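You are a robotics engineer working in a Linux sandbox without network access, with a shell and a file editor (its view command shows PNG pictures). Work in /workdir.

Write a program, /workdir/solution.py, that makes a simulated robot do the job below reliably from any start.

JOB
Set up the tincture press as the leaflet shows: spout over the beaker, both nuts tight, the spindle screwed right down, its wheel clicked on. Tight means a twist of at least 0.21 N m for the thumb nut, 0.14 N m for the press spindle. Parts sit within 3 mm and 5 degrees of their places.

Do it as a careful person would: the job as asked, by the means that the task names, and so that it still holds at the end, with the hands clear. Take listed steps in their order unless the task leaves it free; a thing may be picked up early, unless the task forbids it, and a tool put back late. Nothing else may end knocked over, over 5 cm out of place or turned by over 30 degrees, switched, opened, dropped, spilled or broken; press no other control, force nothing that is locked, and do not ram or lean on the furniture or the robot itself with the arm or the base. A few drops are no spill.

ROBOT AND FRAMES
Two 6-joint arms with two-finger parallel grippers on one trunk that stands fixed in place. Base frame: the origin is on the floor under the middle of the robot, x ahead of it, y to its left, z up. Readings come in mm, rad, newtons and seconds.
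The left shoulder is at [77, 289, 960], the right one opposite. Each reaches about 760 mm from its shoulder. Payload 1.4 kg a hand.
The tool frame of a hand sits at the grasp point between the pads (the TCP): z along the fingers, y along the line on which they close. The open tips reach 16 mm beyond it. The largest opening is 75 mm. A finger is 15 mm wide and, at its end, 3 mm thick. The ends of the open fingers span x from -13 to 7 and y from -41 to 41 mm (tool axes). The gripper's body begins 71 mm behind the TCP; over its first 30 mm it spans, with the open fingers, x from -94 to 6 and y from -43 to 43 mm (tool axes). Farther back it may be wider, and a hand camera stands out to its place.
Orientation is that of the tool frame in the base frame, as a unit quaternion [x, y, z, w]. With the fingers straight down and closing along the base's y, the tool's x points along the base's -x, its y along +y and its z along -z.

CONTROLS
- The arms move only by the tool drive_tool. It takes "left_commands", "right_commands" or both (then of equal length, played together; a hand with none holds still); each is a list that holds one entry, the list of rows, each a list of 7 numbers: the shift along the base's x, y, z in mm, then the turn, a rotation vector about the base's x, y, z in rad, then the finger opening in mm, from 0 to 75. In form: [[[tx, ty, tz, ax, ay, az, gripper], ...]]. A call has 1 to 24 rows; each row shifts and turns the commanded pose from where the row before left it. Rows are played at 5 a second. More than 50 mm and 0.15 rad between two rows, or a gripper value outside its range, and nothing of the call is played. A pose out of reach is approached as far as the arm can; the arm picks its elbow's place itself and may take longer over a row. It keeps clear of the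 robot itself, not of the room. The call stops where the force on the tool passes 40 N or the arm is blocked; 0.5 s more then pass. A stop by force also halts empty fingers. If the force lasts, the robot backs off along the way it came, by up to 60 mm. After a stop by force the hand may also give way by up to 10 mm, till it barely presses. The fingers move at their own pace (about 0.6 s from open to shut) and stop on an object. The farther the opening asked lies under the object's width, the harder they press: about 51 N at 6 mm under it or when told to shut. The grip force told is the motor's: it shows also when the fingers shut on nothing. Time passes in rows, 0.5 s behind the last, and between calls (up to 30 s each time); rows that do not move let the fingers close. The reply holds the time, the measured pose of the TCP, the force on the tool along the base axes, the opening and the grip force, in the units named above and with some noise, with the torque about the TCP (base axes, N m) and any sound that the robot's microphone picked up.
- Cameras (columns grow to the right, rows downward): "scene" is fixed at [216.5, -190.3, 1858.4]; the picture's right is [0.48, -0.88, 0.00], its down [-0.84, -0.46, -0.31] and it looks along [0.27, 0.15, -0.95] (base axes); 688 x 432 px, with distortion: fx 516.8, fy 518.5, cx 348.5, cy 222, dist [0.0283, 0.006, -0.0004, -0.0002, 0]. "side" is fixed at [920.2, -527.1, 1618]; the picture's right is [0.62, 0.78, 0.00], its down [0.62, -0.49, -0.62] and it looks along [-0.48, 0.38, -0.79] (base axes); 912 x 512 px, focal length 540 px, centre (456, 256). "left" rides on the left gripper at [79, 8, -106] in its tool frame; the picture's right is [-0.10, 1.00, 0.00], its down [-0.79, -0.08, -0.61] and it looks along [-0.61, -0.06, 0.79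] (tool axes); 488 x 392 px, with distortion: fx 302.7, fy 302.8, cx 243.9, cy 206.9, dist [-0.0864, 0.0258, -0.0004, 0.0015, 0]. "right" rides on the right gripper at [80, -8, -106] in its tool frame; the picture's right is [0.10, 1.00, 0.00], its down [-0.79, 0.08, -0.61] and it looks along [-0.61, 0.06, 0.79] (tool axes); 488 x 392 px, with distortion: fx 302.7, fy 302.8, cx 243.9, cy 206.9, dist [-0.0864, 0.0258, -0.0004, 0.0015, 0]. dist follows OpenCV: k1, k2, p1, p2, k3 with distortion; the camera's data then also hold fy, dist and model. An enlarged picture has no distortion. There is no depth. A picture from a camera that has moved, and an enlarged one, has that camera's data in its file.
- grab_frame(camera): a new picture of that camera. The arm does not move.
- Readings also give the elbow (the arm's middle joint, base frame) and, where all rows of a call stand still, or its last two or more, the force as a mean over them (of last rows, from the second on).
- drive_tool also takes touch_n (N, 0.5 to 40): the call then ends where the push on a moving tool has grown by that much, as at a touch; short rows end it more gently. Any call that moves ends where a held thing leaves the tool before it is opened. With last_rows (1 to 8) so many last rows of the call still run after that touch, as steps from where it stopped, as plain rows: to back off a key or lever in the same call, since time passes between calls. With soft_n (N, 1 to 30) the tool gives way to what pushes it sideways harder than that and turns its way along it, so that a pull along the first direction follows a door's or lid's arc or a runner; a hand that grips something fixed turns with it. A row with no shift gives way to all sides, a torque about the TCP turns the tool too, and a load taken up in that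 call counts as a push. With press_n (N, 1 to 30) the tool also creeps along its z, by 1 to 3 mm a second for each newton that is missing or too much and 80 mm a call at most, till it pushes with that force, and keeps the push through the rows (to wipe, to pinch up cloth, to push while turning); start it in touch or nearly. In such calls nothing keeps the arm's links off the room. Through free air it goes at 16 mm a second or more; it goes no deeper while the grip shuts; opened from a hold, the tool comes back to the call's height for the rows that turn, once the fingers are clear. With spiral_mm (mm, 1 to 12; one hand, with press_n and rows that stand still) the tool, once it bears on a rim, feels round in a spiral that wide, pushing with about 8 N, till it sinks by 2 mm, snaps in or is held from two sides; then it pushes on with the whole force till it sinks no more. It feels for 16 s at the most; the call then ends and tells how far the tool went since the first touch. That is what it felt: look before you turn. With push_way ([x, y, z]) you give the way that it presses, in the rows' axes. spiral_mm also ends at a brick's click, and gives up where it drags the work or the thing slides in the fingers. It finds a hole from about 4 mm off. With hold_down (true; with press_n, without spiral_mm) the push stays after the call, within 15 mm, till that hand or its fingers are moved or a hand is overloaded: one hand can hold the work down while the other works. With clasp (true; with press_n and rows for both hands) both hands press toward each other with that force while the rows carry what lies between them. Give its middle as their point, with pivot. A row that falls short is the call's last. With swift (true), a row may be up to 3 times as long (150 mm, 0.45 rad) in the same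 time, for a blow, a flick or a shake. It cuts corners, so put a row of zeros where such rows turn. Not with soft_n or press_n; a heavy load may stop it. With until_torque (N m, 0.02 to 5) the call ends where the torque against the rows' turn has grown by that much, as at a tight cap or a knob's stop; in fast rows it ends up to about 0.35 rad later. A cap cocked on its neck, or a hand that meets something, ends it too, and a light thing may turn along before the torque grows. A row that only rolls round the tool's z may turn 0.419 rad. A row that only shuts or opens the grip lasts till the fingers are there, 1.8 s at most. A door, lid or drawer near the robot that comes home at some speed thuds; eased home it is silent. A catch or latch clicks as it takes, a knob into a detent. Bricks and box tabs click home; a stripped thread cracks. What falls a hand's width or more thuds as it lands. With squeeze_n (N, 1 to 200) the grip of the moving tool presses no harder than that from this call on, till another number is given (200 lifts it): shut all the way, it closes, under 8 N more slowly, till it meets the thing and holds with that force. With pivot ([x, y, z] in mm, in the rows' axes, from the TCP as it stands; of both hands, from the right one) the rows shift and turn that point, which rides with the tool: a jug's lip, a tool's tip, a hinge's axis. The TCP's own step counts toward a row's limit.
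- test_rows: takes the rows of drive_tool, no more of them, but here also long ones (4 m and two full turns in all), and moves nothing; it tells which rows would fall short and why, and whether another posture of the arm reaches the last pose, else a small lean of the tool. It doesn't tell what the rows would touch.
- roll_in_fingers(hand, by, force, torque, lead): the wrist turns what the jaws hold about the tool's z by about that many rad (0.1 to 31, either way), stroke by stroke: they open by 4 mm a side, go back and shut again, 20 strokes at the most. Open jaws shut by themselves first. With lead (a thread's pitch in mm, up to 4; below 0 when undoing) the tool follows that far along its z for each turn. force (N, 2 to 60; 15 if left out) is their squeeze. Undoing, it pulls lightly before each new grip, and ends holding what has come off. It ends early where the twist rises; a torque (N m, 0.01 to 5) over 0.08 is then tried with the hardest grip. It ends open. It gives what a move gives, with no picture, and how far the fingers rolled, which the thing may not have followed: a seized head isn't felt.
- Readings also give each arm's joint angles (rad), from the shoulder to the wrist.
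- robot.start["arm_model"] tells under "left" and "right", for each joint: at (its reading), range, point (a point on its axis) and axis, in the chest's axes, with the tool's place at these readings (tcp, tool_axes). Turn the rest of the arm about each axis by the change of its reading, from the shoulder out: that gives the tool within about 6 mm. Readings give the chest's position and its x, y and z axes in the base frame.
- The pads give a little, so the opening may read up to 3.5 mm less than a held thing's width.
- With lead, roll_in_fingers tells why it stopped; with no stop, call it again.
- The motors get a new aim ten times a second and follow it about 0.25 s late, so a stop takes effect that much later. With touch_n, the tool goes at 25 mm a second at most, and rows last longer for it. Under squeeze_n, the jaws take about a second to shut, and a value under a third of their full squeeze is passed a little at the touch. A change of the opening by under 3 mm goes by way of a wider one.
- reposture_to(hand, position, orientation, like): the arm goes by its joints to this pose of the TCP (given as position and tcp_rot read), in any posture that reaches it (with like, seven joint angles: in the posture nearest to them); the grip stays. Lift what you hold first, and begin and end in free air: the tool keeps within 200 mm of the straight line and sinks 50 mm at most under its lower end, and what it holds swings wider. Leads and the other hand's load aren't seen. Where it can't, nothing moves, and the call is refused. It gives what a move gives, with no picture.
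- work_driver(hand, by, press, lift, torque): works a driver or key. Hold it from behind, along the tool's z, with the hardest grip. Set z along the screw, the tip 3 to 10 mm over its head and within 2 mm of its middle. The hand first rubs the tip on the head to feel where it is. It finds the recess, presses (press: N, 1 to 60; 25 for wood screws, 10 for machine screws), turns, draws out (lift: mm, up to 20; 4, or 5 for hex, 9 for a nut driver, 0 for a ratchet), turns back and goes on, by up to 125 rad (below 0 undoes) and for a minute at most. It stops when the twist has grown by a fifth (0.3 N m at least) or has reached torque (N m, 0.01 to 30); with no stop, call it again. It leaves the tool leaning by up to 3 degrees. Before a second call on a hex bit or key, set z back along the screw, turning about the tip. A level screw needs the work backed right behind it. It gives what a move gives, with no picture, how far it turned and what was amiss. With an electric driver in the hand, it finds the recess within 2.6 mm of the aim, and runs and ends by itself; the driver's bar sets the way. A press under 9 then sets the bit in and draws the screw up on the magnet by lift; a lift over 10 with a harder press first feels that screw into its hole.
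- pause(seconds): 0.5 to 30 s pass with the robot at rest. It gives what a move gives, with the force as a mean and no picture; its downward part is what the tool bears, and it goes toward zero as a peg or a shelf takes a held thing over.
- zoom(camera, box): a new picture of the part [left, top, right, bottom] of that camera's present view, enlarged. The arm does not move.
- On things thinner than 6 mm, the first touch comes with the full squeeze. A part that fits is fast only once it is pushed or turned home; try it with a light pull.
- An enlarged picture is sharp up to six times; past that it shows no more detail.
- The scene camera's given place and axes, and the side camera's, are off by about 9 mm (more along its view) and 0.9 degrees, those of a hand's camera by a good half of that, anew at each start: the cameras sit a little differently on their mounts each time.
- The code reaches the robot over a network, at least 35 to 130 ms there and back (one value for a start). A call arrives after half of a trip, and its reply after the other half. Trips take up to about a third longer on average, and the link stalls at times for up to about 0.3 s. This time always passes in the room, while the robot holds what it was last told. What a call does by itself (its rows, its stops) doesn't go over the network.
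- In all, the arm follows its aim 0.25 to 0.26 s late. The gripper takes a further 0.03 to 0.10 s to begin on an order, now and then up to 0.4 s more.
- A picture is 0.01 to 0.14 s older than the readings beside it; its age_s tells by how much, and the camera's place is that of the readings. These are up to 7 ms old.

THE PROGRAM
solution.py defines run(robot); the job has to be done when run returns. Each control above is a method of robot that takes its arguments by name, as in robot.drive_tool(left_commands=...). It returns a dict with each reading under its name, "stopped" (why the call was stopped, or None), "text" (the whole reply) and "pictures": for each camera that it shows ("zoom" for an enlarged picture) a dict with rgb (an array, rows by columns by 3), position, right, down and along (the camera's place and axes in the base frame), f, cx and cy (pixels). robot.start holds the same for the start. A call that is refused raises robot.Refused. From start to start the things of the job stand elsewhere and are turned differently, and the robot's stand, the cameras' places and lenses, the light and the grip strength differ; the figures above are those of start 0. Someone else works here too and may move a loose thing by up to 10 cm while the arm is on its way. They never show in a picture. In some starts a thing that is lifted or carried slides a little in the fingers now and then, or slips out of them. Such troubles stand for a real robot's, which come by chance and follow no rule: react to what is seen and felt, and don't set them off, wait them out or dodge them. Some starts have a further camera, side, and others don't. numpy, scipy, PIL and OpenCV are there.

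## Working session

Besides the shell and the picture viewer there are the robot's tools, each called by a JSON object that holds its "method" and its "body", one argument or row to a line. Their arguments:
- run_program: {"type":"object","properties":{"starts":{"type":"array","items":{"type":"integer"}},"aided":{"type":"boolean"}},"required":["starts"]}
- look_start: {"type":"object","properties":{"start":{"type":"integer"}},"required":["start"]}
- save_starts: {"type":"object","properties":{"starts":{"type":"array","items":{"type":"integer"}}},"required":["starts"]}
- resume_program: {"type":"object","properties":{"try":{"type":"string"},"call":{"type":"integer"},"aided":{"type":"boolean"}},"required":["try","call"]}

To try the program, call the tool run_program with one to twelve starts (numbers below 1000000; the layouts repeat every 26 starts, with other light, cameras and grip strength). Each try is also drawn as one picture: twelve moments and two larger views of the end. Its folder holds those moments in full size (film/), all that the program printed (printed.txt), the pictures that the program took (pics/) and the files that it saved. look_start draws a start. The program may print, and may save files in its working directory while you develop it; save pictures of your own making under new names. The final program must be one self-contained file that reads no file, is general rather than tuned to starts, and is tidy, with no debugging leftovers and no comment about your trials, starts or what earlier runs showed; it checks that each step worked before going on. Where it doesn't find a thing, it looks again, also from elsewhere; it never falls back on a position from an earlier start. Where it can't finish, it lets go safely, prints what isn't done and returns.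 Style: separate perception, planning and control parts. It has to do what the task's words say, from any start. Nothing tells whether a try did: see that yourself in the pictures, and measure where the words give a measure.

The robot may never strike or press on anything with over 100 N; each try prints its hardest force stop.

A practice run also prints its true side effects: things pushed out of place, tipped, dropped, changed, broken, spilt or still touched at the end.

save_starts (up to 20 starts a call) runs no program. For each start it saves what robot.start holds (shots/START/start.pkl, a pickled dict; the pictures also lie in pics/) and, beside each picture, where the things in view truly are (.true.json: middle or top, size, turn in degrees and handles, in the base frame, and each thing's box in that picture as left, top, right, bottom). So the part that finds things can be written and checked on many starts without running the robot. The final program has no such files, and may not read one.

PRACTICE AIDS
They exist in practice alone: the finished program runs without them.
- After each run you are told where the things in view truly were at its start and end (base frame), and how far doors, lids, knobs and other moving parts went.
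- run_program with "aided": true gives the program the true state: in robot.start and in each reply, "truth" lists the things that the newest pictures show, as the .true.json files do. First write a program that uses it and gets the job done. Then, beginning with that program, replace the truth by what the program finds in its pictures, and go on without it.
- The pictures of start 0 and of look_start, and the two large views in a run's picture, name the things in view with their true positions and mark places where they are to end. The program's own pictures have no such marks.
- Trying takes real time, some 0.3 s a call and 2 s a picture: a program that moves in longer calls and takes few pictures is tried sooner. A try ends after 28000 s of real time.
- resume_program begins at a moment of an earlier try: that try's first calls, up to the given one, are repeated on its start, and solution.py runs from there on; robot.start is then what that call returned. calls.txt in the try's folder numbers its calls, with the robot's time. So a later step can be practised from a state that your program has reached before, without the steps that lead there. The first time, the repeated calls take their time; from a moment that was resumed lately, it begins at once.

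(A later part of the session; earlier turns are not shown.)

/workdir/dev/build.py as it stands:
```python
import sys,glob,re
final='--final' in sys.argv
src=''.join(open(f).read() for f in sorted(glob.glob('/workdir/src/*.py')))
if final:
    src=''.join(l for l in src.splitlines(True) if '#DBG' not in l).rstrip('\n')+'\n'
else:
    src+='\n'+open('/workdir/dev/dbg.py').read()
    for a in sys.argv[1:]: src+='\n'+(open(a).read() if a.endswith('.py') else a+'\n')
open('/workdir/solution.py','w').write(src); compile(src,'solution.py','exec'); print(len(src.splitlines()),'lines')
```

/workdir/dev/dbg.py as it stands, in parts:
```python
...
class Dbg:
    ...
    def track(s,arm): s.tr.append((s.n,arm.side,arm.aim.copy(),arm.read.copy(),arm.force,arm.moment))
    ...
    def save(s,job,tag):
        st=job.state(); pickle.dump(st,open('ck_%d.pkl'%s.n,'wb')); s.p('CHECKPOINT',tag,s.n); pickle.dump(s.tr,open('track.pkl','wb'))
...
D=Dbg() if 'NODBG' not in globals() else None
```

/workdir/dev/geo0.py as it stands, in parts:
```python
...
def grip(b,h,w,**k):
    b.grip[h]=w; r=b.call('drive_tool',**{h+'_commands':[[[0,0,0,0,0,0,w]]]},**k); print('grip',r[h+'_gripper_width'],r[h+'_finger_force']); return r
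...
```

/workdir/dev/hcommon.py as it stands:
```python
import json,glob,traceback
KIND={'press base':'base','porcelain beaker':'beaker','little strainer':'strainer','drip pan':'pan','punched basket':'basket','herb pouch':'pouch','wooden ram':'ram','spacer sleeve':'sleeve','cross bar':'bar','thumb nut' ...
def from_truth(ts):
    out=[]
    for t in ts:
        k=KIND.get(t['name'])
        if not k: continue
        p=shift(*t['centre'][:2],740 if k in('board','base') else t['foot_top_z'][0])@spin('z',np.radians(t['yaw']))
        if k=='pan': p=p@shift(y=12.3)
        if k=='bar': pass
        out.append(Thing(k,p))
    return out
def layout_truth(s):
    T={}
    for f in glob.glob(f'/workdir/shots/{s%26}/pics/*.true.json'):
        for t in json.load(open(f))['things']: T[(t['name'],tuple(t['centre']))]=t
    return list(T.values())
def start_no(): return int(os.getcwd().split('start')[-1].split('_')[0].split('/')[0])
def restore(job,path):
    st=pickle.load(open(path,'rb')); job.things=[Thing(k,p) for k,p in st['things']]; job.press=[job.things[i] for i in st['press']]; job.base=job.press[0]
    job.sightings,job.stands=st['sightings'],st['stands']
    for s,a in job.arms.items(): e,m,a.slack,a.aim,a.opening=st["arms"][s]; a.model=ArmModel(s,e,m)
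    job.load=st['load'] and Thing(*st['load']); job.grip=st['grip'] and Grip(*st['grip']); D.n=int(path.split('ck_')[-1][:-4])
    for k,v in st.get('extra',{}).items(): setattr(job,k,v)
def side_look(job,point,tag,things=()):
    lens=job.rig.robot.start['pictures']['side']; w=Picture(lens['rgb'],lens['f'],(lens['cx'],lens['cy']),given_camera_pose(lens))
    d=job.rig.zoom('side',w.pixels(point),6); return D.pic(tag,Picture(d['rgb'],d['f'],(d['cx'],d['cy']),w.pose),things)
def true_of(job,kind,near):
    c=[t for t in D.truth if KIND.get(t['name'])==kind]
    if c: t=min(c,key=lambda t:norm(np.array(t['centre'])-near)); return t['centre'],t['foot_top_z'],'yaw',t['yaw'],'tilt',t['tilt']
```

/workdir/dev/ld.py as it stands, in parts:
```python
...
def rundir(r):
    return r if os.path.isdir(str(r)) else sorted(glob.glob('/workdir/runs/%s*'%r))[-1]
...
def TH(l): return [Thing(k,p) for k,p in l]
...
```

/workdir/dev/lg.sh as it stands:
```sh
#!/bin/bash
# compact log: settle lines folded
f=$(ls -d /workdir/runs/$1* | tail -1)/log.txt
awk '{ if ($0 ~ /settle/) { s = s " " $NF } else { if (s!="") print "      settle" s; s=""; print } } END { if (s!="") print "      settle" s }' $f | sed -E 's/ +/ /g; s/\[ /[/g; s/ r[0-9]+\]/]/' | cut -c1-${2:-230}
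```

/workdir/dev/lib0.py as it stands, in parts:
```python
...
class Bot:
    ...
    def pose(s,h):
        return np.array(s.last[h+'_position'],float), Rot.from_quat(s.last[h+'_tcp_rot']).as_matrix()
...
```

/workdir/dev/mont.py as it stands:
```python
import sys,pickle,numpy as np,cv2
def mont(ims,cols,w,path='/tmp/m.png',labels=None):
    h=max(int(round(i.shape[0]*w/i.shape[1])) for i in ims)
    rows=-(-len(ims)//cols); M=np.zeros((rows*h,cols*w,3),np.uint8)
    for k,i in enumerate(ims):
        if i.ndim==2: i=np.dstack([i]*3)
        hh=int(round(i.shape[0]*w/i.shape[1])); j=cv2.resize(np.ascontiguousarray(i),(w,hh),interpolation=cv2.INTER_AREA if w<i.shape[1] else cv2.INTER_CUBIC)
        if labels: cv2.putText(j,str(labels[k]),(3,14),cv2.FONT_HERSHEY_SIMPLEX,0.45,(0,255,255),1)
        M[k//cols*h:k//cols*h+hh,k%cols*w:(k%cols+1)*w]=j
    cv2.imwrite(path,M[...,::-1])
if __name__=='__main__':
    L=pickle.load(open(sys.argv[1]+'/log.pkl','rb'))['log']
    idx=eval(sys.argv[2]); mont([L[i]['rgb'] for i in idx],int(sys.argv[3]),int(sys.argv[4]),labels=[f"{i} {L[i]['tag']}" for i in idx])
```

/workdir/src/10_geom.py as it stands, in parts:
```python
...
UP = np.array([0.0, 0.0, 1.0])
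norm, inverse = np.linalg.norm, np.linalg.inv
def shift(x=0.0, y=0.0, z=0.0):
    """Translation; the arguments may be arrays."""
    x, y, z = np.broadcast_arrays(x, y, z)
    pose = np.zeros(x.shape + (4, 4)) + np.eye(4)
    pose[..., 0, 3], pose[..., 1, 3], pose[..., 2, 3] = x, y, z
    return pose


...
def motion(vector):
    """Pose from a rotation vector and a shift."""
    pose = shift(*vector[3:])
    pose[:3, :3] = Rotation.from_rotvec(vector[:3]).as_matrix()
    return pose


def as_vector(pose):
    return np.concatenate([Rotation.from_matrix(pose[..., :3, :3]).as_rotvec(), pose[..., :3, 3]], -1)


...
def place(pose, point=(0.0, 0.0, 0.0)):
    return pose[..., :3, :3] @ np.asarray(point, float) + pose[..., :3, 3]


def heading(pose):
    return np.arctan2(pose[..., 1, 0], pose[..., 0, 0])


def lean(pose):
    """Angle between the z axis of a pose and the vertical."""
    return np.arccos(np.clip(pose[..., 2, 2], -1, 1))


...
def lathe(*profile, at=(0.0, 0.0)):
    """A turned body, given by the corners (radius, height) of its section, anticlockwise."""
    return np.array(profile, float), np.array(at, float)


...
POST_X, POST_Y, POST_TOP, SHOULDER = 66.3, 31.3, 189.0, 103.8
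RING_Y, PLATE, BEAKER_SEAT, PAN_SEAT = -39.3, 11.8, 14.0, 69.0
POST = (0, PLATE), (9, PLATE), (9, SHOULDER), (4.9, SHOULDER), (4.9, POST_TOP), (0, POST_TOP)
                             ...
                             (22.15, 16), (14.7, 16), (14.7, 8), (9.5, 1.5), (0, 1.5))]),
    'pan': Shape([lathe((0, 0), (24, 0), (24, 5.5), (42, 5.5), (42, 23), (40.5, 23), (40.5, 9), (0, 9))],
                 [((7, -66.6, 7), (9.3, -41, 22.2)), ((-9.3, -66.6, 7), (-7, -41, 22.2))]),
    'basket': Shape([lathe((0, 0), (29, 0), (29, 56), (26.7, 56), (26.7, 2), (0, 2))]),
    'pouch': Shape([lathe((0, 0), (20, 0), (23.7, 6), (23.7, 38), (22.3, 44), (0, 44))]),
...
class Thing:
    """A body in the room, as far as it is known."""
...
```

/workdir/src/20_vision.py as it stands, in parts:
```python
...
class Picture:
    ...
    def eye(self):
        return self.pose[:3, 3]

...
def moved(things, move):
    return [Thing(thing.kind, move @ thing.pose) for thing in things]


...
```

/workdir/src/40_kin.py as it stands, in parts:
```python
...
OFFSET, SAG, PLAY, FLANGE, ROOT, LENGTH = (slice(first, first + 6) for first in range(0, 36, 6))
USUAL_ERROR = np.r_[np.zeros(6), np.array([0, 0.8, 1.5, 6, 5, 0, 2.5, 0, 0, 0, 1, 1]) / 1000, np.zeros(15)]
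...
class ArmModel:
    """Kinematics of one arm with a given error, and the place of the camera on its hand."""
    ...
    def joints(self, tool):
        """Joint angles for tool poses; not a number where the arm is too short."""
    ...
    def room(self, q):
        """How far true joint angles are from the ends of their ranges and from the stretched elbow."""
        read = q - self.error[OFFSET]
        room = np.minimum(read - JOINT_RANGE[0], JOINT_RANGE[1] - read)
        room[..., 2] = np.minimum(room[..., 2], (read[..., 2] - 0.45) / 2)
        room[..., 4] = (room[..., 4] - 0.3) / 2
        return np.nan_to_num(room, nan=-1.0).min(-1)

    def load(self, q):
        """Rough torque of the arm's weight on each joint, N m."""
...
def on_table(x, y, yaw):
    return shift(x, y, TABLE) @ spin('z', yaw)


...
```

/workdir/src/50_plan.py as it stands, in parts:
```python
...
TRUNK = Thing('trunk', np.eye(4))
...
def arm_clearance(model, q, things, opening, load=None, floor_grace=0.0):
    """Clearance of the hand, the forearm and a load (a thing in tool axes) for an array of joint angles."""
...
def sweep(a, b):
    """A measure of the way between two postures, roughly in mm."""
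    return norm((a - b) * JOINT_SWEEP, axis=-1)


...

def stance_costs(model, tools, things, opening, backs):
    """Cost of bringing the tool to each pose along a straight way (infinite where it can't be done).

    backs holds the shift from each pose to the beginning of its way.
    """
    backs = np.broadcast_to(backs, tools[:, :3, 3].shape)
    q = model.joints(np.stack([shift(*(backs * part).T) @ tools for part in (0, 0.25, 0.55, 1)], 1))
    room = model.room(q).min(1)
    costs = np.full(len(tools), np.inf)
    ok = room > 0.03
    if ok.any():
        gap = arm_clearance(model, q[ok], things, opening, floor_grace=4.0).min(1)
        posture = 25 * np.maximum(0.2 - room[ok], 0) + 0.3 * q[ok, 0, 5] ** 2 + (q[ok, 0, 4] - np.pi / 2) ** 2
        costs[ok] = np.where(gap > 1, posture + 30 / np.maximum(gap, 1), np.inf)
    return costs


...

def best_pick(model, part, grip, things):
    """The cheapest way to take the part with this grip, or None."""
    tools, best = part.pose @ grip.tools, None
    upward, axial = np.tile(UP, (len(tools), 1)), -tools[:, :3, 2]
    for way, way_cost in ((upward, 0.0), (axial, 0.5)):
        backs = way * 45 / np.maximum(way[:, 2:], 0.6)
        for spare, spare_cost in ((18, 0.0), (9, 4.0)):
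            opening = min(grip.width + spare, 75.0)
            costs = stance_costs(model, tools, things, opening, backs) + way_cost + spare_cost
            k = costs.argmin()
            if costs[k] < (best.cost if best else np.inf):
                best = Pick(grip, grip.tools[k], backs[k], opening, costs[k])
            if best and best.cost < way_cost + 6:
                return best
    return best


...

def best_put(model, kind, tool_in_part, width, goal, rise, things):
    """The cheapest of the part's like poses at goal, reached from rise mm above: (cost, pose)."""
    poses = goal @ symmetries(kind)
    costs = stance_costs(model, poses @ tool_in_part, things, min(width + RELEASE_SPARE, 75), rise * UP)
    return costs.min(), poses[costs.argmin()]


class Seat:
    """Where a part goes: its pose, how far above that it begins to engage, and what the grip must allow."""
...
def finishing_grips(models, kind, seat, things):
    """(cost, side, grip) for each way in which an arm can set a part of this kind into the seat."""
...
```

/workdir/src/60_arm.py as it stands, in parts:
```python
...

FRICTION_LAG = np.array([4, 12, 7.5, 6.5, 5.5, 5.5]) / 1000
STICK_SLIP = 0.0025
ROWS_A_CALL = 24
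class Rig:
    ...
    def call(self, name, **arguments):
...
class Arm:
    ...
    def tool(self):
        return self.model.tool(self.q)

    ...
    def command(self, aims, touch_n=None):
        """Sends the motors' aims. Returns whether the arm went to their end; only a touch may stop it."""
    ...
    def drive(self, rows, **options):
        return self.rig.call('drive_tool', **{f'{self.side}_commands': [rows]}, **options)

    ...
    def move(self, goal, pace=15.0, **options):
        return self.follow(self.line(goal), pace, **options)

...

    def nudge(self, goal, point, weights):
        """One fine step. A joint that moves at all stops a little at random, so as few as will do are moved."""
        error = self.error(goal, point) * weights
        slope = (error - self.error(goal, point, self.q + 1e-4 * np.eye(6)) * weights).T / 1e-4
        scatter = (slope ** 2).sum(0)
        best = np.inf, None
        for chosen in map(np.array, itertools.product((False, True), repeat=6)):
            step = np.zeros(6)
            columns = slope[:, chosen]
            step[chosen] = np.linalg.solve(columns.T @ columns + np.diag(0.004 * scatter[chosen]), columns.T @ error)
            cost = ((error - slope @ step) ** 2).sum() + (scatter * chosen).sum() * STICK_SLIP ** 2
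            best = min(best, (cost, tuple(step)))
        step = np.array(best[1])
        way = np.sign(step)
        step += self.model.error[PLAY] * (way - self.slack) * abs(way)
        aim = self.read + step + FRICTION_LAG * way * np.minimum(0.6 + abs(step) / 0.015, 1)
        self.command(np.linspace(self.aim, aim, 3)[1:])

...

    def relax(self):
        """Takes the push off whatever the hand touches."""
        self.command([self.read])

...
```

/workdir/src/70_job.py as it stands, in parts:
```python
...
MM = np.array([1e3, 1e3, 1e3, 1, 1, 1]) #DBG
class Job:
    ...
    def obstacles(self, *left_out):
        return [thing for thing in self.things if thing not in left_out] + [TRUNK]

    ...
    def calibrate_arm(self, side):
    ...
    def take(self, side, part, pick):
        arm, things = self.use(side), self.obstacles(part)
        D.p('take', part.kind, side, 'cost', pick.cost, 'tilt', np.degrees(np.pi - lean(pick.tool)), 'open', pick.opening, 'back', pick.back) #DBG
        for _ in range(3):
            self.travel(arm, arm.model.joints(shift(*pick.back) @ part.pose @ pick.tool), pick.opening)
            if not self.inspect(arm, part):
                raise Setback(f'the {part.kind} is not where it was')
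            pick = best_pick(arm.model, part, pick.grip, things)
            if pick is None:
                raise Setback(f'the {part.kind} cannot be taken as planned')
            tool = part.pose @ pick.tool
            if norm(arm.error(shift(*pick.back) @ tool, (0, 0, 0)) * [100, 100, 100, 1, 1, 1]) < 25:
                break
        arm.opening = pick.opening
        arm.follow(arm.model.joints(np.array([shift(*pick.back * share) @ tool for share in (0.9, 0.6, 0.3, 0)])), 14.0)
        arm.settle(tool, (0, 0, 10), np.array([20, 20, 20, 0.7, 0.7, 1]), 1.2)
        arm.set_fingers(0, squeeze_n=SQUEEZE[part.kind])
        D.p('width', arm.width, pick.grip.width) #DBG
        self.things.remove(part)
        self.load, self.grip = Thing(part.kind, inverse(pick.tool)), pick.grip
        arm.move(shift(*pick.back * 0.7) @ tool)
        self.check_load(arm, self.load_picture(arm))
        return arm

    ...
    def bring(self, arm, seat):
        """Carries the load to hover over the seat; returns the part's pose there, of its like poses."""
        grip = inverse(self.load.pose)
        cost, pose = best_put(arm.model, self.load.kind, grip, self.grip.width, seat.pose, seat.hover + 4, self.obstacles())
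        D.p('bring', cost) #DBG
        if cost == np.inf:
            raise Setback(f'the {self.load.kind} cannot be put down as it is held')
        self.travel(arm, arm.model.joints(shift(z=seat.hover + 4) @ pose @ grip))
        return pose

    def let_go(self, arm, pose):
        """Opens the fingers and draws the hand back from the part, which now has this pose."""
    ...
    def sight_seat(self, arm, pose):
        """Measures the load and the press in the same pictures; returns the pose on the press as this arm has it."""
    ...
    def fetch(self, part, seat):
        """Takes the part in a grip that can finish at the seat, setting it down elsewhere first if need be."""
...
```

View /tmp/m.png

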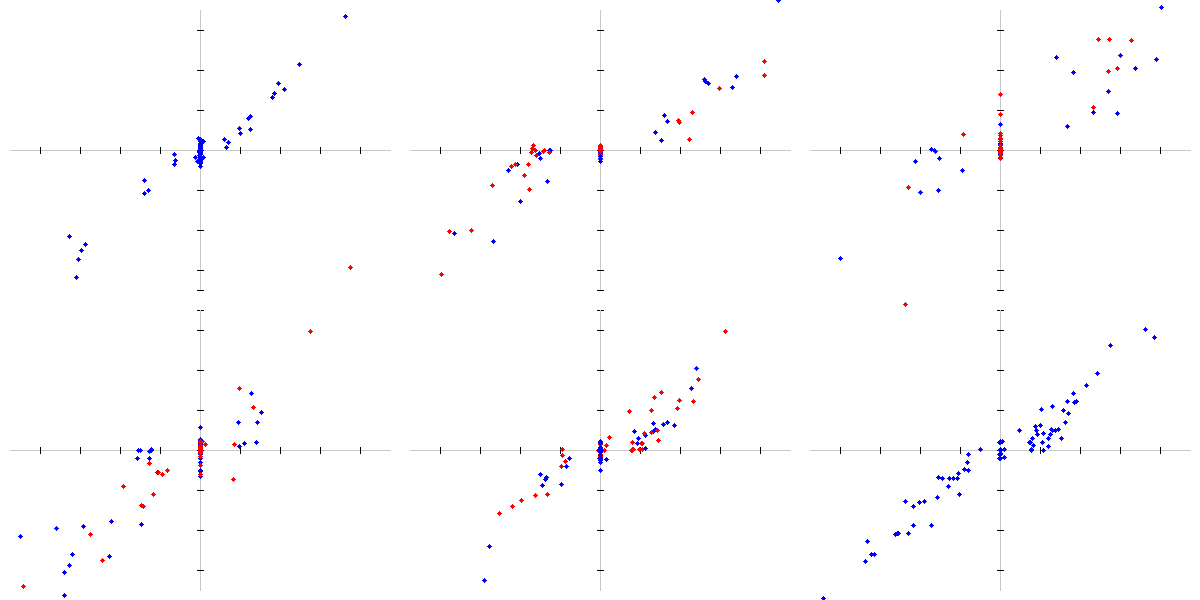

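```bash
cd /workdir && cat > /tmp/a.py <<'E'
exec(open('/workdir/dev/ld.py').read().split("if __name__")[0])
def ana(tr,label):
  for side in('left','right'):
    T=[t for t in tr if t[1]==side]; m=ArmModel(side,0*USUAL_ERROR); A=[];y=[];jj=[];nn=[]
    for a,b in zip(T,T[1:]):
        q=b[2]; t=m.tool(q); Ji=np.array([m.joints((shift(*v[3:])@t@motion(np.r_[v[:3],0,0,0]))[None])[0]-q for v in np.diag([1e-4]*3+[1e-2]*3)]).T/([1e-4]*3+[1e-2]*3)
        d=b[3]-a[3]; lag=b[2]-b[3]; ld=m.load(b[3])
        for j in range(6):
            if abs(d[j])>.004 and (abs(d).max()<.25 ):
                e=np.eye(6)[j]; A.append(np.r_[Ji[j]*[1e-3,1e-3,1e-3,1,1,1]*1e3,e*np.sign(d[j]),(e*ld[j])[1:4],(e*np.sign(d[j])*abs(ld[j]))[1:4]]); y.append(lag[j]*1e3); jj.append(j); nn.append(b[0])
    if len(y)<40: continue
    A,y,jj=np.array(A),np.array(y),np.array(jj)
    for name,cols in(('lag',range(6,12)),('+delta',range(12)),('+sag',range(6,15)),('+both',range(15)),('all',range(18))):
        c=list(cols); x=np.linalg.lstsq(A[:,c],y,rcond=None)[0]; r=y-A[:,c]@x
        print(label,side,name,len(y),'rms',np.array([r[jj==j].std() for j in range(6)]).round(1),x.round(1))
ana([t for t in pickle.load(open('runs/016_start1/track.pkl','rb')) if t[0]<160],'a')
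ana([t for t in pickle.load(open('runs/016_start1/track.pkl','rb')) if 178<t[0]<276],'b')
E
python3 /tmp/a.py
```

```text
a left lag 127 rms [1.8 5.6 8.  8.1 3.6 2.1] [ 5.3 14.1  7.   4.5  7.   6.7]
a left +delta 127 rms [1.8 5.2 7.2 7.5 3.3 2.1] [ 1.1  1.   0.6 -0.  -0.7 -0.6  4.4 12.9  7.8  4.8  7.1  6.7]
a left +sag 127 rms [1.8 5.5 7.8 8.1 3.6 2.1] [ 5.3 13.6  8.   4.4  7.   6.7  0.2 -1.1 -7.9]
a left +both 127 rms [2.  5.3 7.  7.3 3.  2.2] [ 1.4  2.2  0.1  0.4 -0.8 -1.5  5.1 13.3  7.9  4.7  7.   6.7 -0.7  0.5 -8.5]
a left all 127 rms [2.1 4.8 6.5 7.3 3.  2.2] [ 1.2  2.7  0.1  0.4 -0.7 -1.6  5.3 -1.  39.2  3.6  6.9  6.7 -0.7  0.5 -9.5  1.8 -8.  18. ]
b left lag 54 rms [4.  3.9 6.2 5.6 4.3 2.5] [ 3.9 12.2  9.   6.8  6.3  4. ]
b left +delta 54 rms [3.9 3.9 6.  5.5 4.3 2.5] [-0.4  0.3 -0.4 -0.3  0.1 -0.8  3.8 11.9  7.8  6.1  6.3  4.1]
b left +sag 54 rms [4.  3.8 6.1 5.7 4.3 2.5] [ 3.9 12.2  8.2  6.3  6.3  4.  -0.1  0.5 20.9]
b left +both 54 rms [3.8 3.4 6.  5.4 4.4 2.6] [ 0.   0.9  0.6 -0.5  0.2 -1.1  3.8 11.9  8.6  5.9  6.3  4.  -0.1 -0.6  6.1]
b left all 54 rms [3.6 1.  6.  4.9 4.4 2.5] [ -0.2   0.6   0.3  -0.3  -0.1  -1.1   3.8  -3.6   1.6   9.7   6.3   4.   -0.3  -0.3   6.9   2.1   1.8 -31.4]
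b right lag 68 rms [2.1 4.3 6.7 6.9 1.6 3. ] [ 3.4 12.   5.8  5.2  5.6  4.3]
b right +delta 68 rms [1.8 4.5 6.4 6.  1.4 2.9] [ 1.   2.   0.5  0.3 -0.   0.9  3.4 13.8  8.1  9.2  5.4  4.3]
b right +sag 68 rms [2.1 4.3 6.3 5.6 1.6 3. ] [ 3.4 12.1  7.9  9.1  5.6  4.3  0.  -1.9 11.8]
b right +both 68 rms [1.9 4.4 6.2 5.4 1.5 2.9] [ 0.4  4.7 -0.6 -0.2  0.6 -2.1  3.3 12.1  7.7  9.2  5.5  4.4 -0.7 -1.5 11.1]
b right all 68 rms [1.9 4.2 4.9 5.5 1.5 2.9] [  0.7   5.1  -0.4  -0.1   0.5  -2.9   3.4   0.8  62.2  11.9   5.4   4.4  -0.9  -1.7  13.9   1.3 -12.1  -4.6]
```

```bash
cd /workdir && cat > /tmp/a.py <<'E'
exec(open('/workdir/dev/ld.py').read().split("if __name__")[0])
tr=[t for t in pickle.load(open('runs/016_start1/track.pkl','rb')) if t[0]<276 and not 160<=t[0]<=178]
LAG=np.array([4.5, 13, 8, 6.5, 6.5, 5.5])
for j in range(6):
  P_=[]
  for side in('left','right'):
    T=[t for t in tr if t[1]==side]; S=[]
    for a,b in zip(T,T[1:]):
        d=b[3]-a[3]
        if abs(d[j])>.003: S.append((b[3],(b[2]-b[3])[j]*1e3-LAG[j]*np.sign(d[j]),np.sign(d[j]),abs(d[j])))
    P_+=[(sweep(a[0],b[0]),a[1],b[1],a[2]==b[2],b[3]) for a,b in zip(S,S[1:])]
  P_=np.array(P_); out=[]
  for lo,hi in((0,10),(10,30),(30,100),(100,1e4)):
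    k=(P_[:,0]>=lo)&(P_[:,0]<hi); out.append('n%d r%.2f sd%.1f dsd%.1f'%(k.sum(),np.corrcoef(P_[k,1],P_[k,2])[0,1],P_[k,2].std(),(P_[k,2]-P_[k,1]).std()) if k.sum()>3 else '-')
  print(j,out)
T=[t for t in tr if t[1]=='left']
for a,b in zip(T,T[1:]):
    if 104<=b[0]<=152: print(b[0],'dAim',((b[2]-a[2])*1e3).round(0)[:5],'dRead',((b[3]-a[3])*1e3).round(0)[:5],'a-r',((b[2]-b[3])*1e3).round(0)[:5])
E
python3 /tmp/a.py | sed -E 's/ +/ /g; s/\. / /g'
```

```text
0 ['-', 'n7 r0.80 sd1.6 dsd2.9', 'n16 r0.18 sd3.5 dsd4.4', 'n34 r-0.01 sd4.1 dsd6.1']
1 ['n9 r0.03 sd5.0 dsd6.2', 'n13 r-0.30 sd3.8 dsd12.6', 'n27 r0.25 sd5.4 dsd8.6', 'n36 r0.10 sd10.5 dsd11.6']
2 ['n13 r0.17 sd10.8 dsd13.2', 'n15 r0.36 sd5.6 dsd9.2', 'n27 r0.48 sd7.3 dsd7.1', 'n36 r0.17 sd8.6 dsd10.6']
3 ['n25 r0.23 sd9.4 dsd10.8', 'n16 r0.58 sd7.8 dsd7.0', 'n26 r0.39 sd6.2 dsd7.0', 'n36 r-0.06 sd7.0 dsd10.2']
4 ['n10 r0.06 sd3.0 dsd5.1', 'n7 r0.33 sd3.2 dsd3.6', 'n16 r0.28 sd3.7 dsd5.2', 'n33 r-0.29 sd4.8 dsd7.0']
5 ['n24 r-0.22 sd2.4 dsd3.9', 'n13 r0.18 sd2.2 dsd3.3', 'n17 r0.12 sd3.5 dsd4.4', 'n36 r-0.01 sd4.8 dsd7.7']
104 dAim [ 315 -518 707 -177 13.] dRead [ 308 -550 684 -170 10.] a-r [10 14 4 -0 9.]
107 dAim [ 8 2 37 -52 15.] dRead [ 13 9 36 -46 18.] a-r [ 5 7 5 -7 7.]
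108 dAim [ -5 -28 -5 7 -7.] dRead [-3 -4 -1 6 1.] a-r [ 3 -17 1 -6 -1.]
109 dAim [ -3 17 -1 -10 1.] dRead [ 1 -3 1 -2 -0.] a-r [ -1 3 -1 -13 0.]
110 dAim [ 1 -3 1 1 -0.] dRead [-1 0 -0 -0 -0.] a-r [ 1 -0 0 -12 0.]
111 dAim [-1 0 -0 0 -0.] dRead [-0 -0 -0 0 -0.] a-r [ 0 0 0 -12 0.]
112 dAim [-0 -0 -0 0 -0.] dRead [0 0 0 0 0.] a-r [ 0 0 0 -12 0.]
115 dAim [ 0 0 0 -3 0.] dRead [-1 0 0 -0 0.] a-r [ 1 -0 -0 -15 -0.]
116 dAim [-1 0 0 -0 0.] dRead [0 0 0 0 0.] a-r [ 0 0 0 -15 0.]
117 dAim [0 0 0 0 0.] dRead [-0 0 -0 -0 0.] a-r [ 0 -0 0 -15 -0.]
118 dAim [-0 0 -0 0 0.] dRead [0 0 0 0 0.] a-r [ 0 0 0 -15 0.]
119 dAim [0 0 0 0 0.] dRead [0 0 0 0 0.] a-r [ 0 0 0 -15 0.]
121 dAim [ 13 34 29 -43 14.] dRead [ 5 18 9 -31 5.] a-r [ 8 16 20 -28 9.]
122 dAim [ -8 -16 -20 28 -9.] dRead [-3 -1 -1 2 -2.] a-r [ 3 1 1 -2 2.]
124 dAim [ -4 -67 -79 133 -2.] dRead [ -2 -53 -68 126 -0.] a-r [ 1 -12 -11 4 -0.]
126 dAim [-1224 -130 353 -172 -19.] dRead [-1217 -157 330 -154 -13.] a-r [ -7 14 12 -14 -7.]
128 dAim [ 0 97 90 -183 20.] dRead [ -1 94 94 -184 10.] a-r [ -5 17 8 -13 3.]
129 dAim [ 5 -0 -8 1 -3.] dRead [ 1 7 0 -2 -0.] a-r [ -1 10 -0 -10 0.]
131 dAim [ 1 -100 -56 137 -10.] dRead [ 2 -73 -48 121 -4.] a-r [ -1 -17 -8 6 -6.]
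133 dAim [1167 241 -724 412 -23.] dRead [1160 215 -736 425 -33.] a-r [ 6 9 4 -7 4.]
134 dAim [80 63 26 -3 -2.] dRead [79 66 20 -6 -2.] a-r [ 7 6 9 -5 4.]
137 dAim [ -0 -6 24 -28 15.] dRead [ 2 0 27 -29 6.] a-r [ 5 -0 5 -4 13.]
138 dAim [-5 0 -5 4 -1.] dRead [-1 -0 -0 2 0.] a-r [ 1 0 0 -2 11.]
139 dAim [ -1 -0 -0 2 -11.] dRead [-1 -0 4 -7 -3.] a-r [ 1 0 -4 7 3.]
140 dAim [-1 -0 4 -7 11.] dRead [-1 1 -0 0 5.] a-r [ 1 -1 0 -0 9.]
141 dAim [-1 1 -0 0 -9.] dRead [ 1 -0 3 -5 -2.] a-r [-1 0 -3 5 2.]
142 dAim [ 1 -14 3 -5 13.] dRead [ 1 -0 -1 0 6.] a-r [ -1 -14 1 -0 9.]
145 dAim [ 1 -3 -1 14 -9.] dRead [ 1 -1 1 2 -1.] a-r [ -1 -17 -1 12 1.]
146 dAim [ 1 -0 1 -1 -1.] dRead [-2 0 -0 2 -5.] a-r [ 2 -17 0 10 5.]
147 dAim [ -2 1 -0 -10 12.] dRead [ 0 -1 1 -5 7.] a-r [ -0 -15 -1 5 10.]
148 dAim [ 0 -2 1 9 -10.] dRead [-1 1 -1 7 -2.] a-r [ 1 -18 1 7 2.]
149 dAim [-1 2 -1 -7 -2.] dRead [ 2 -0 -0 -0 0.] a-r [ -2 -16 0 0 -0.]
151 dAim [ 2 36 27 -34 10.] dRead [ -2 7 28 -36 3.] a-r [ 2 12 -0 3 7.]
152 dAim [ -2 11 28 -38 -7.] dRead [ 1 9 15 -20 -1.] a-r [ -1 14 13 -16 1.]
```

```bash
cd /workdir && python3 - <<'E'
p='/workdir/src/60_arm.py'; s=open(p).read()
s=s.replace("FRICTION_LAG = np.array([4, 12, 7.5, 6.5, 5.5, 5.5]) / 1000\nSTICK_SLIP = 0.0025","FRICTION_LAG = np.array([4.5, 13, 8, 6.5, 6.5, 5.5]) / 1000\nSTICK_SLIP = np.array([2, 2.5, 3.5, 3.5, 2.5, 2]) / 1000")
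a=s.index("    def nudge("); b=s.index("    def relax(")
s=s[:a]+'''    def fine_step(self, goal, point, weights):
        """Joint steps toward a pose. A joint that moves at all stops a little at random, so few are moved."""
        error = self.error(goal, point) * weights
        slope = (error - self.error(goal, point, self.q + 1e-4 * np.eye(6)) * weights).T / 1e-4
        scatter = (slope ** 2).sum(0)
        best = np.inf, None
        for chosen in map(np.array, itertools.product((False, True), repeat=6)):
            step = np.zeros(6)
            columns = slope[:, chosen]
            step[chosen] = np.linalg.solve(columns.T @ columns + np.diag(0.004 * scatter[chosen]), columns.T @ error)
            cost = ((error - slope @ step) ** 2).sum() + (scatter * chosen * STICK_SLIP ** 2).sum()
            best = min(best, (cost, tuple(step)))
        return np.array(best[1])

    def settle(self, goal, point, weights, within, tries=6):
        """Nudges the tool till its weighted error is small; a joint that sticks is pushed harder."""
        extra = np.zeros(6)
        for _ in range(tries):
            D.p('   settle', self.error(goal, point) * [1e3, 1e3, 1e3, 1, 1, 1], norm(self.error(goal, point) * weights)) #DBG
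            step = self.fine_step(goal, point, weights)
            if norm(self.error(goal, point) * weights) < within or not step.any():
                break
            way, before = np.sign(step), self.read
            extra *= extra * way >= 0
            step += self.model.error[PLAY] * (way - self.slack) * abs(way)
            aim = before + step + FRICTION_LAG * way * np.minimum(0.7 + abs(step) / 0.02, 1) + extra * abs(way)
            self.command(np.linspace(self.aim, aim, 3)[1:])
            extra += 0.0035 * way * ((self.read - before) * way < 0.3 * abs(step))
        return norm(self.error(goal, point) * weights)

'''+s[b:]
open(p,'w').write(s)
p='/workdir/src/50_plan.py'; s=open(p).read()
s=s.replace('''def best_pick(model, part, grip, things):
    """The cheapest way to take the part with this grip, or None."""
    tools, best = part.pose @ grip.tools, None
''','''def best_pick(model, part, grip, things, near=None):
    """The cheapest way to take the part with this grip, if possible turned like the tool pose near; or None."""
    tools, best = part.pose @ grip.tools, None
    detours = 0.0 if near is None else 12 * norm(as_vector(inverse(near) @ tools)[:, :3], axis=1)
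''').replace("+ way_cost + spare_cost\n","+ way_cost + spare_cost + detours\n")
open(p,'w').write(s)
p='/workdir/src/70_job.py'; s=open(p).read()
s=s.replace("pick = best_pick(arm.model, part, pick.grip, things)","pick = best_pick(arm.model, part, pick.grip, things, arm.tool)")
open(p,'w').write(s)
p='/workdir/dev/hcommon.py'; s=open(p).read()
s=s.replace("'basket parts board'","'tincture press leaflet':'leaflet','basket parts board'").replace("('board','base')","('board','base','leaflet')")
s+='''
def resumed(robot,run,n):
    st=pickle.load(open(f'/workdir/runs/{run}/start.pkl','rb')); robot.start=dict(robot.start); robot.start['pictures']=st
    job=Job(robot); restore(job,f'/workdir/runs/{run}/ck_{n}.pkl'); return job
def keep_start(robot): pickle.dump(robot.start['pictures'],open('start.pkl','wb'))
def brief(r): return ' | '.join(l for l in r['text'].splitlines() if not l.startswith(('left_','right_','chest','t:','truth')))[:500]
'''
open(p,'w').write(s)
E
cat > dev/h1.py <<'E'
def put(job,kind,xyz,entry,screw=False):
        B=lambda x,y,z: job.base.pose@shift(x,y,z)
        part=[t for t in job.things if t.kind==kind and t not in job.press][0]; seat=Seat(B(*xyz),entry,screw)
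        arm=job.fetch(part,seat); pose=job.bring(arm,seat); local=job.sight_seat(arm,pose)
        off=lambda: as_vector(inverse(local)@arm.tool@job.load.pose)*MM
        W=np.array([25,25,80 if kind=='bar' else 10,1,1,.4]); foot=place(job.load.pose)
        arm.move(shift(z=entry+4)@local@inverse(job.load.pose),6.0)
        arm.settle(shift(z=entry+4)@local@inverse(job.load.pose),foot,W,0.7)
        side_look(job,place(local)+[0,0,entry+15],'hover '+kind)
        for z in ([entry-6] if entry>12 else [])+([] if screw else [-3]):
            arm.move(shift(z=z)@local@inverse(job.load.pose),6.0)
            D.p('descent',z,off(),arm.force)
            if off()[5]>entry-2.5 and not screw:
                D.save(job,'stuck')
                r=arm.drive([[0.]*6+[0.]]*2,press_n=6,spiral_mm=5,push_way=[0,0,-1]); D.p('spiral',brief(r),off()); arm.aim=arm.read.copy()
        if screw:
            arm.move(shift(z=entry-8)@local@inverse(job.load.pose),6.0); D.p('descent',off(),arm.force); side_look(job,place(local)+[0,0,entry+15],'on '+kind)
            D.p('TRUE',true_of(job,kind,place(local))); D.save(job,'screw'); return arm,local,off
        part=job.let_go(arm,pose if kind!='pouch' else B(0,POST_Y,80)); job.press.append(part)
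        side_look(job,part.middle,'set '+kind); D.p('TRUE',true_of(job,kind,part.middle),'want',part.middle); D.save(job,kind)
E
cat > dev/h4.py <<'E'
def run(robot):
  try:
    keep_start(robot); job=Job(robot); job.things=from_truth(layout_truth(start_no())); job.base=[t for t in job.things if t.kind=='base'][0]; job.press=[job.base]
    job.things.append(Thing('leaflet',on_table(721,-8,np.radians(-87))))
    job.stands.append((*place(job.base.pose)[:2], heading(job.base.pose))); b0=job.base.pose.copy()
    for s in ('right','left'): job.calibrate_arm(s)
    for t in job.things[:]:
        if t is not job.base: t.pose=job.base.pose@inverse(b0)@t.pose
    D.save(job,'cal')
    for kind,xyz,entry in [('beaker',(0,RING_Y,14),3.5),('strainer',(0,RING_Y,41.4),14.6),('pan',(0,POST_Y,70),5),('basket',(0,POST_Y,80),13),('pouch',(0,POST_Y,104),32),('ram',(0,POST_Y,124),12),
        ('sleeve',(POST_X,POST_Y,SHOULDER),85.2),('sleeve',(-POST_X,POST_Y,SHOULDER),85.2),('bar',(0,POST_Y,161.8),27.2)]: put(job,kind,xyz,entry)
    arm,local,off=put(job,'nut',(POST_X,POST_Y,177.6),11.4,True)
    for k in range(4):
        r=job.rig.call('roll_in_fingers',hand=arm.side,by=6.28,lead=2,force=15,torque=.25); D.p(brief(r),off(),arm.read,arm.width)
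        side_look(job,place(local)+[0,0,15],'roll'); D.p('TRUE',true_of(job,'nut',place(local)))
  except Exception: D.p(traceback.format_exc())
  print(D.n,D.t,time.time()-D.t0,D.tc)
E
python3 dev/build.py dev/hcommon.py dev/h1.py dev/h4.py
```

```text
1417 lines
```

{"method": "run_program", "body": {
  "starts": [1],
  "aided": true
}}

```text
start 1: the program ran to its end; ended at 231 s after 129 calls; force stops 0; side effects: press pouch is still touched; picture: runs/018_start1/film.png
truly, at the start (base frame, mm): press base middle [314.0, 43.0, 834.0], turned -83.0 degrees; porcelain beaker middle [360.0, 198.0, 769.0], turned -25.0 degrees; little strainer middle [293.0, -99.0, 751.0], turned -165.0 degrees; drip pan middle [497.0, 83.0, 751.0], turned -68.0 degrees; punched basket middle [300.0, 411.0, 776.0], turned -38.0 degrees; herb pouch middle [661.0, 271.0, 762.0], turned 147.0 degrees; wooden ram middle [440.0, 228.0, 765.0], turned -147.0 degrees; spacer sleeve middle [525.0, -300.0, 777.0], turned 72.0 degrees; spacer sleeve middle [454.0, -437.0, 769.0], turned 147.0 degrees; cross bar middle [468.0, -112.0, 750.0], turned -2.0 degrees; thumb nut middle [266.0, -217.0, 756.0], turned -41.0 degrees; thumb nut middle [368.0, -283.0, 756.0], turned 99.0 degrees; press spindle middle [547.0, -416.0, 781.0], turned 165.0 degrees; hand wheel middle [257.0, -351.0, 760.0], turned -80.0 degrees; screw parts board middle [411.0, -290.0, 756.0], turned -91.0 degrees; basket parts board middle [421.0, 321.0, 752.0], turned -90.0 degrees
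truly, at the end (base frame, mm): press base middle [314.0, 43.0, 834.0], turned -83.0 degrees; porcelain beaker middle [275.0, 38.0, 775.0], turned -128.0 degrees; little strainer middle [274.0, 36.0, 793.0], turned -158.0 degrees; drip pan middle [332.0, 44.0, 822.0], turned -82.0 degrees; punched basket middle [345.0, 46.0, 848.0], turned -142.0 degrees; herb pouch middle [658.0, 270.0, 788.0], turned 147.0 degrees; wooden ram middle [440.0, 228.0, 765.0], turned -147.0 degrees; spacer sleeve middle [525.0, -300.0, 777.0], turned 72.0 degrees; spacer sleeve middle [454.0, -437.0, 769.0], turned 147.0 degrees; cross bar middle [468.0, -112.0, 750.0], turned -2.0 degrees; thumb nut middle [266.0, -217.0, 756.0], turned -41.0 degrees; thumb nut middle [368.0, -283.0, 756.0], turned 99.0 degrees; press spindle middle [547.0, -416.0, 781.0], turned 165.0 degrees; hand wheel middle [257.0, -351.0, 760.0], turned -80.0 degrees; basket parts board middle [421.0, 321.0, 752.0], turned -90.0 degrees; tincture press leaflet middle [721.0, -8.0, 873.0], turned -87.0 degrees
129 231.2 351.65560698509216 {'drive_tool': 85, 'zoom': 44}
```

```bash
cd /workdir && dev/lg.sh 018_start1 600 | sed -n '/CHECKPOINT basket/,$p'; dev/lg.sh 018_start1 | sed -n '1,/CHECKPOINT basket/p' | grep -E "settle|TRUE|spiral"
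```

```text
[122 t216] CHECKPOINT basket 122
[122 t216] take pouch left cost 6.30 tilt 34.00 open 64 back [-13.4 27.2 45. ]
[125 t225] inspect pouch 0.66 shift [-2.8 5.4 -4.6] at [654.9 266.1 735.4] lean 3.57 #42
 settle 0.77
[127 t230] width 47.10 46
[129 t231] load 0.49 [19.6 32.1 13.1 1.7 0.4 -1.3] w 47.10 #43
[129 t231] bring inf
[129 t231] Traceback (most recent call last):
 File "solution.py", line 1411, in run
 ('sleeve',(POST_X,POST_Y,SHOULDER),85.2),('sleeve',(-POST_X,POST_Y,SHOULDER),85.2),('bar',(0,POST_Y,161.8),27.2)]: put(job,kind,xyz,entry)
 ~~~^^^^^^^^^^^^^^^^^^^^
 File "solution.py", line 1383, in put
 arm=job.fetch(part,seat); pose=job.bring(arm,seat); local=job.sight_seat(arm,pose)
 ~~~~~~~~~^^^^^^^^^^
 File "solution.py", line 1269, in bring
 raise Setback(f'the {self.load.kind} cannot be put down as it is held')
<run_path>.Setback: the pouch cannot be put down as it is held

 settle 1.22 0.45
 settle 1.20 0.54
[64 t141] TRUE ([275.0, 38.0, 775.0], [754.0, 796.0], 'yaw', -128.0, 'tilt', 0) want [268.2 33.6 775. ]
 settle 0.94
 settle 2.44 0.46
[82 t160] TRUE ([274.0, 36.0, 793.0], [782.0, 805.0], 'yaw', -158.0, 'tilt', 0) want [268.2 33.6 792.9]
 settle 0.96
 settle 1.54 1.80 1.04 2.41 0.36
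[102 t187] TRUE ([332.0, 44.0, 822.0], [810.0, 833.0], 'yaw', -82.0, 'tilt', 0) want [326.2 39.9 821.5]
 settle 0.30
 settle 1.47 1.15 0.76
[122 t216] TRUE ([345.0, 46.0, 848.0], [820.0, 876.0], 'yaw', -142.0, 'tilt', 0) want [338.4 41.2 848. ]
```

```bash
cd /workdir && cat >> dev/ld.py <<'E'
E
python3 - <<'E'
p='/workdir/dev/ld.py'; s=open(p).read()
s=s.replace("if __name__","""def ck(r,n):
    st=pickle.load(open(rundir(r)+'/ck_%d.pkl'%n,'rb')); things=TH(st['things']); models={s:ArmModel(s,a[0],a[1]) for s,a in st['arms'].items()}
    return st,things,[things[i] for i in st['press']],models
if __name__""")
open(p,'w').write(s)
E
cat > /tmp/a.py <<'E'
exec(open('/workdir/dev/ld.py').read().split("if __name__")[0])
st,things,press,models=ck('018_start1',122); part=[t for t in things if t.kind=='pouch'][0]; obs=[t for t in things if t is not part]+[TRUNK]
seat=Seat(press[0].pose@shift(0,POST_Y,104),32); m=models['left']
for c,side,g in finishing_grips(models,'pouch',seat,obs):
    cost,pose=best_put(models[side],'pouch',g.tools[0],g.width,seat.pose,45,obs); q=models[side].joints(pose@g.tools[0])
    print(side,round(c,1),np.degrees(np.pi-lean(g.tools[0])).round(),q,models[side].room(q[None]),[(t.kind,arm_clearance(models[side],q[None],[t],55).round(1)) for t in press], (lambda p:p and p.cost)(best_pick(models[side],part,g,obs)))
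E
python3 /tmp/a.py; python3 dev/ld.py 018_start1 "[42,43,33,34,35,36]" 3 400
```

```text
left 14.8 0.0 [ 0.77  0.64  1.35  1.17  1.55 -0.17] [0.39] [('base', array([4.7])), ('beaker', array([50.])), ('strainer', array([50.])), ('pan', array([46.2])), ('basket', array([2.]))] None
right 15.7 0.0 [0.78 0.66 1.3  1.18 1.56 1.72] [0.31] [('base', array([4.7])), ('beaker', array([50.])), ('strainer', array([50.])), ('pan', array([46.2])), ('basket', array([2.]))] None
left 19.8 12.0 [0.55 0.59 1.48 1.17 1.37 1.17] [0.39] [('base', array([4.1])), ('beaker', array([50.])), ('strainer', array([50.])), ('pan', array([45.8])), ('basket', array([1.6]))] None
right 20.2 12.0 [ 1.07  0.64  1.38  1.11  1.77 -1.66] [0.43] [('base', array([4.1])), ('beaker', array([50.])), ('strainer', array([50.])), ('pan', array([45.8])), ('basket', array([1.6]))] None
left 25.8 24.0 [ 1.05  0.5   1.7   1.    1.97 -1.46] [0.41] [('base', array([3.9])), ('beaker', array([50.])), ('strainer', array([50.])), ('pan', array([45.5])), ('basket', array([1.2]))] None
right 25.9 24.0 [ 1.14  0.65  1.43  1.05  1.98 -1.58] [0.43] [('base', array([3.9])), ('beaker', array([50.])), ('strainer', array([50.])), ('pan', array([45.5])), ('basket', array([1.2]))] None
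left 29.9 34.0 [ 1.11  0.56  1.7   1.01  2.14 -1.37] [0.32] [('base', array([3.3])), ('beaker', array([50.])), ('strainer', array([50.])), ('pan', array([45.3])), ('basket', array([1.1]))] 6.300298225295177
right 30.1 34.0 [ 1.2   0.69  1.46  1.02  2.16 -1.52] [0.35] [('base', array([3.3])), ('beaker', array([50.])), ('strainer', array([50.])), ('pan', array([45.3])), ('basket', array([1.1]))] None
left 31.6 45.0 [ 1.16  0.65  1.68  1.04  2.31 -1.27] [0.23] [('base', array([4.3])), ('beaker', array([50.])), ('strainer', array([50.])), ('pan', array([45.3])), ('basket', array([1.]))] 5.672228794628349
right 31.7 45.0 [ 1.25  0.76  1.47  1.01  2.35 -1.44] [0.25] [('base', array([4.3])), ('beaker', array([50.])), ('strainer', array([50.])), ('pan', array([45.3])), ('basket', array([1.]))] None
```

View /tmp/m.png

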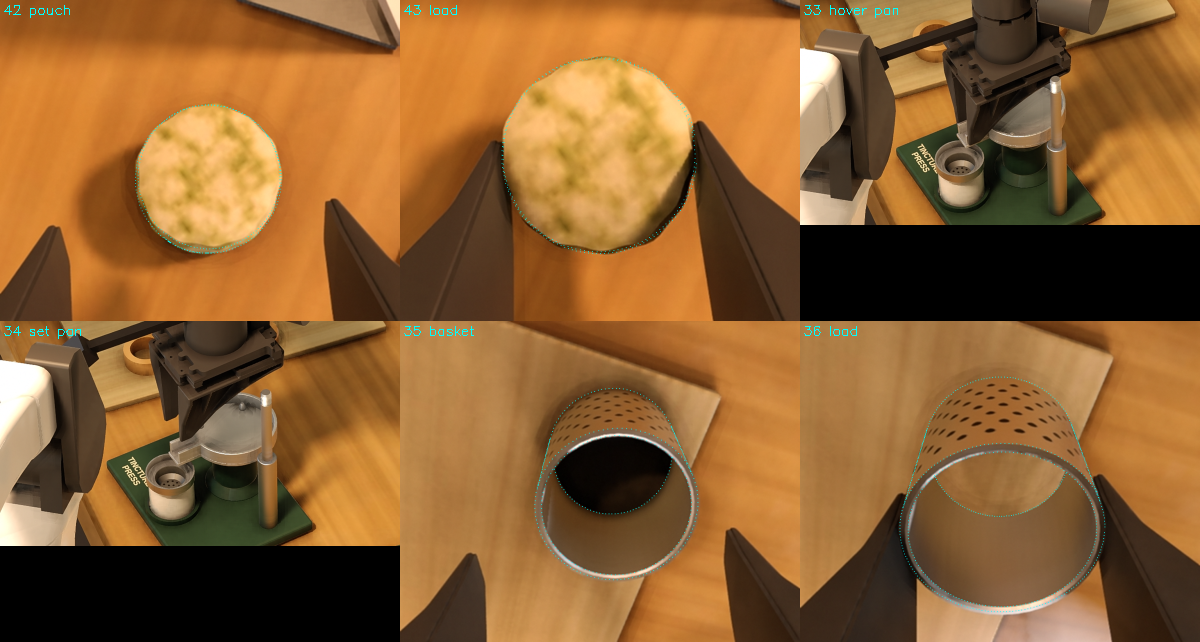

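```bash
cd /workdir && python3 - <<'E'
p='/workdir/src/50_plan.py'; s=open(p).read()
s=s.replace('''def stance_costs(model, tools, things, opening, backs):
    """Cost of bringing the tool to each pose along a straight way (infinite where it can't be done).

    backs holds the shift from each pose to the beginning of its way.
''','''def stance_costs(model, tools, things, opening, backs, strict=True):
    """Cost of bringing the tool to each pose along a straight way (infinite where it can't be done).

    backs holds the shift from each pose to the beginning of its way. A strict plan keeps some room
    in hand for what is measured later.
''').replace("ok = room > 0.03\n    if ok.any():\n        gap","ok = room > (0.05 if strict else 0.015)\n    if ok.any():\n        gap").replace("np.where(gap > 1, posture","np.where(gap > (1.5 if strict else -1), posture")
s=s.replace("def best_put(model, kind, tool_in_part, width, goal, rise, things):","def best_put(model, kind, tool_in_part, width, goal, rise, things, strict=True):").replace("75), rise * UP)","75), rise * UP, strict)")
s=s.replace("costs = stance_costs(model, tools, things, opening, backs) +","costs = stance_costs(model, tools, things, opening, backs, near is None) +")
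open(p,'w').write(s)
p='/workdir/src/70_job.py'; s=open(p).read()
s=s.replace("seat.hover + 4, self.obstacles())","seat.hover + 4, self.obstacles(), False)")
open(p,'w').write(s)
p='/workdir/src/10_geom.py'; s=open(p).read()
s=s.replace("lathe((0, 0), (29, 0), (29, 56), (26.7, 56), (26.7, 2), (0, 2))","lathe((26.7, 0), (29, 0), (29, 56), (26.7, 56))").replace("11.8, 14.0, 69.0","11.8, 14.0, 70.0").replace("(40.5, 9), (0, 9)","(40.5, 10), (0, 10)")
open(p,'w').write(s)
p='/workdir/dev/h4.py'; s=open(p).read()
a=s.index("    keep_start"); b=s.index("    for kind,xyz")
s=s[:a]+"    job=resumed(robot,'018_start1',122)\n"+s[b:].replace("('beaker',(0,RING_Y,14),3.5),('strainer',(0,RING_Y,41.4),14.6),('pan',(0,POST_Y,70),5),('basket',(0,POST_Y,80),13),('pouch',(0,POST_Y,104),32)","('pouch',(0,POST_Y,107),29)")
open('/workdir/dev/h5.py','w').write(s)
E
sed -i "s/for z in (\[entry-6\] if entry>12 else \[\])+(\[\] if screw else \[-3\]):/for z in ([entry-6] if entry>12 else [])+([] if screw else [0 if kind=='pouch' else -3]):/" dev/h1.py
python3 dev/build.py dev/hcommon.py dev/h1.py dev/h5.py
```

```text
1412 lines
```

{"method": "resume_program", "body": {
  "try": "018_start1",
  "call": 122,
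  "aided": true
}}

```text
start 1: the program ran to its end; ended at 525 s after 142 calls; force stops 0; side effects: press bar is still touched; picture: runs/019_start1/film.png
truly, at the start (base frame, mm): press base middle [314.0, 43.0, 834.0], turned -83.0 degrees; porcelain beaker middle [360.0, 198.0, 769.0], turned -25.0 degrees; little strainer middle [293.0, -99.0, 751.0], turned -165.0 degrees; drip pan middle [497.0, 83.0, 751.0], turned -68.0 degrees; punched basket middle [300.0, 411.0, 776.0], turned -38.0 degrees; herb pouch middle [661.0, 271.0, 762.0], turned 147.0 degrees; wooden ram middle [440.0, 228.0, 765.0], turned -147.0 degrees; spacer sleeve middle [525.0, -300.0, 777.0], turned 72.0 degrees; spacer sleeve middle [454.0, -437.0, 769.0], turned 147.0 degrees; cross bar middle [468.0, -112.0, 750.0], turned -2.0 degrees; thumb nut middle [266.0, -217.0, 756.0], turned -41.0 degrees; thumb nut middle [368.0, -283.0, 756.0], turned 99.0 degrees; press spindle middle [547.0, -416.0, 781.0], turned 165.0 degrees; hand wheel middle [257.0, -351.0, 760.0], turned -80.0 degrees; screw parts board middle [411.0, -290.0, 756.0], turned -91.0 degrees; basket parts board middle [421.0, 321.0, 752.0], turned -90.0 degrees
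truly, at the end (base frame, mm): press base middle [314.0, 43.0, 834.0], turned -83.0 degrees; porcelain beaker middle [275.0, 39.0, 775.0], turned -128.0 degrees; little strainer middle [274.0, 36.0, 793.0], turned -158.0 degrees; drip pan middle [332.0, 44.0, 822.0], turned -83.0 degrees; punched basket middle [345.0, 46.0, 848.0], turned -142.0 degrees; herb pouch middle [343.0, 46.0, 842.0], turned -124.0 degrees; wooden ram middle [346.0, 45.0, 881.0], turned -170.0 degrees; spacer sleeve middle [352.0, -19.0, 873.0], turned 126.0 degrees; spacer sleeve middle [337.0, 112.0, 873.0], turned -145.0 degrees; cross bar middle [344.0, 47.0, 913.0], turned 97.0 degrees; thumb nut middle [352.0, -19.0, 935.0], turned -131.0 degrees; thumb nut middle [368.0, -283.0, 756.0], turned 99.0 degrees; press spindle middle [547.0, -416.0, 781.0], turned 165.0 degrees; hand wheel middle [257.0, -351.0, 760.0], turned -80.0 degrees; screw parts board middle [411.0, -290.0, 756.0], turned -91.0 degrees; tincture press leaflet middle [721.0, -8.0, 873.0], turned -87.0 degrees
264 524.9 666.3983006477356 {'drive_tool': 98, 'zoom': 40, 'roll_in_fingers': 4}
```

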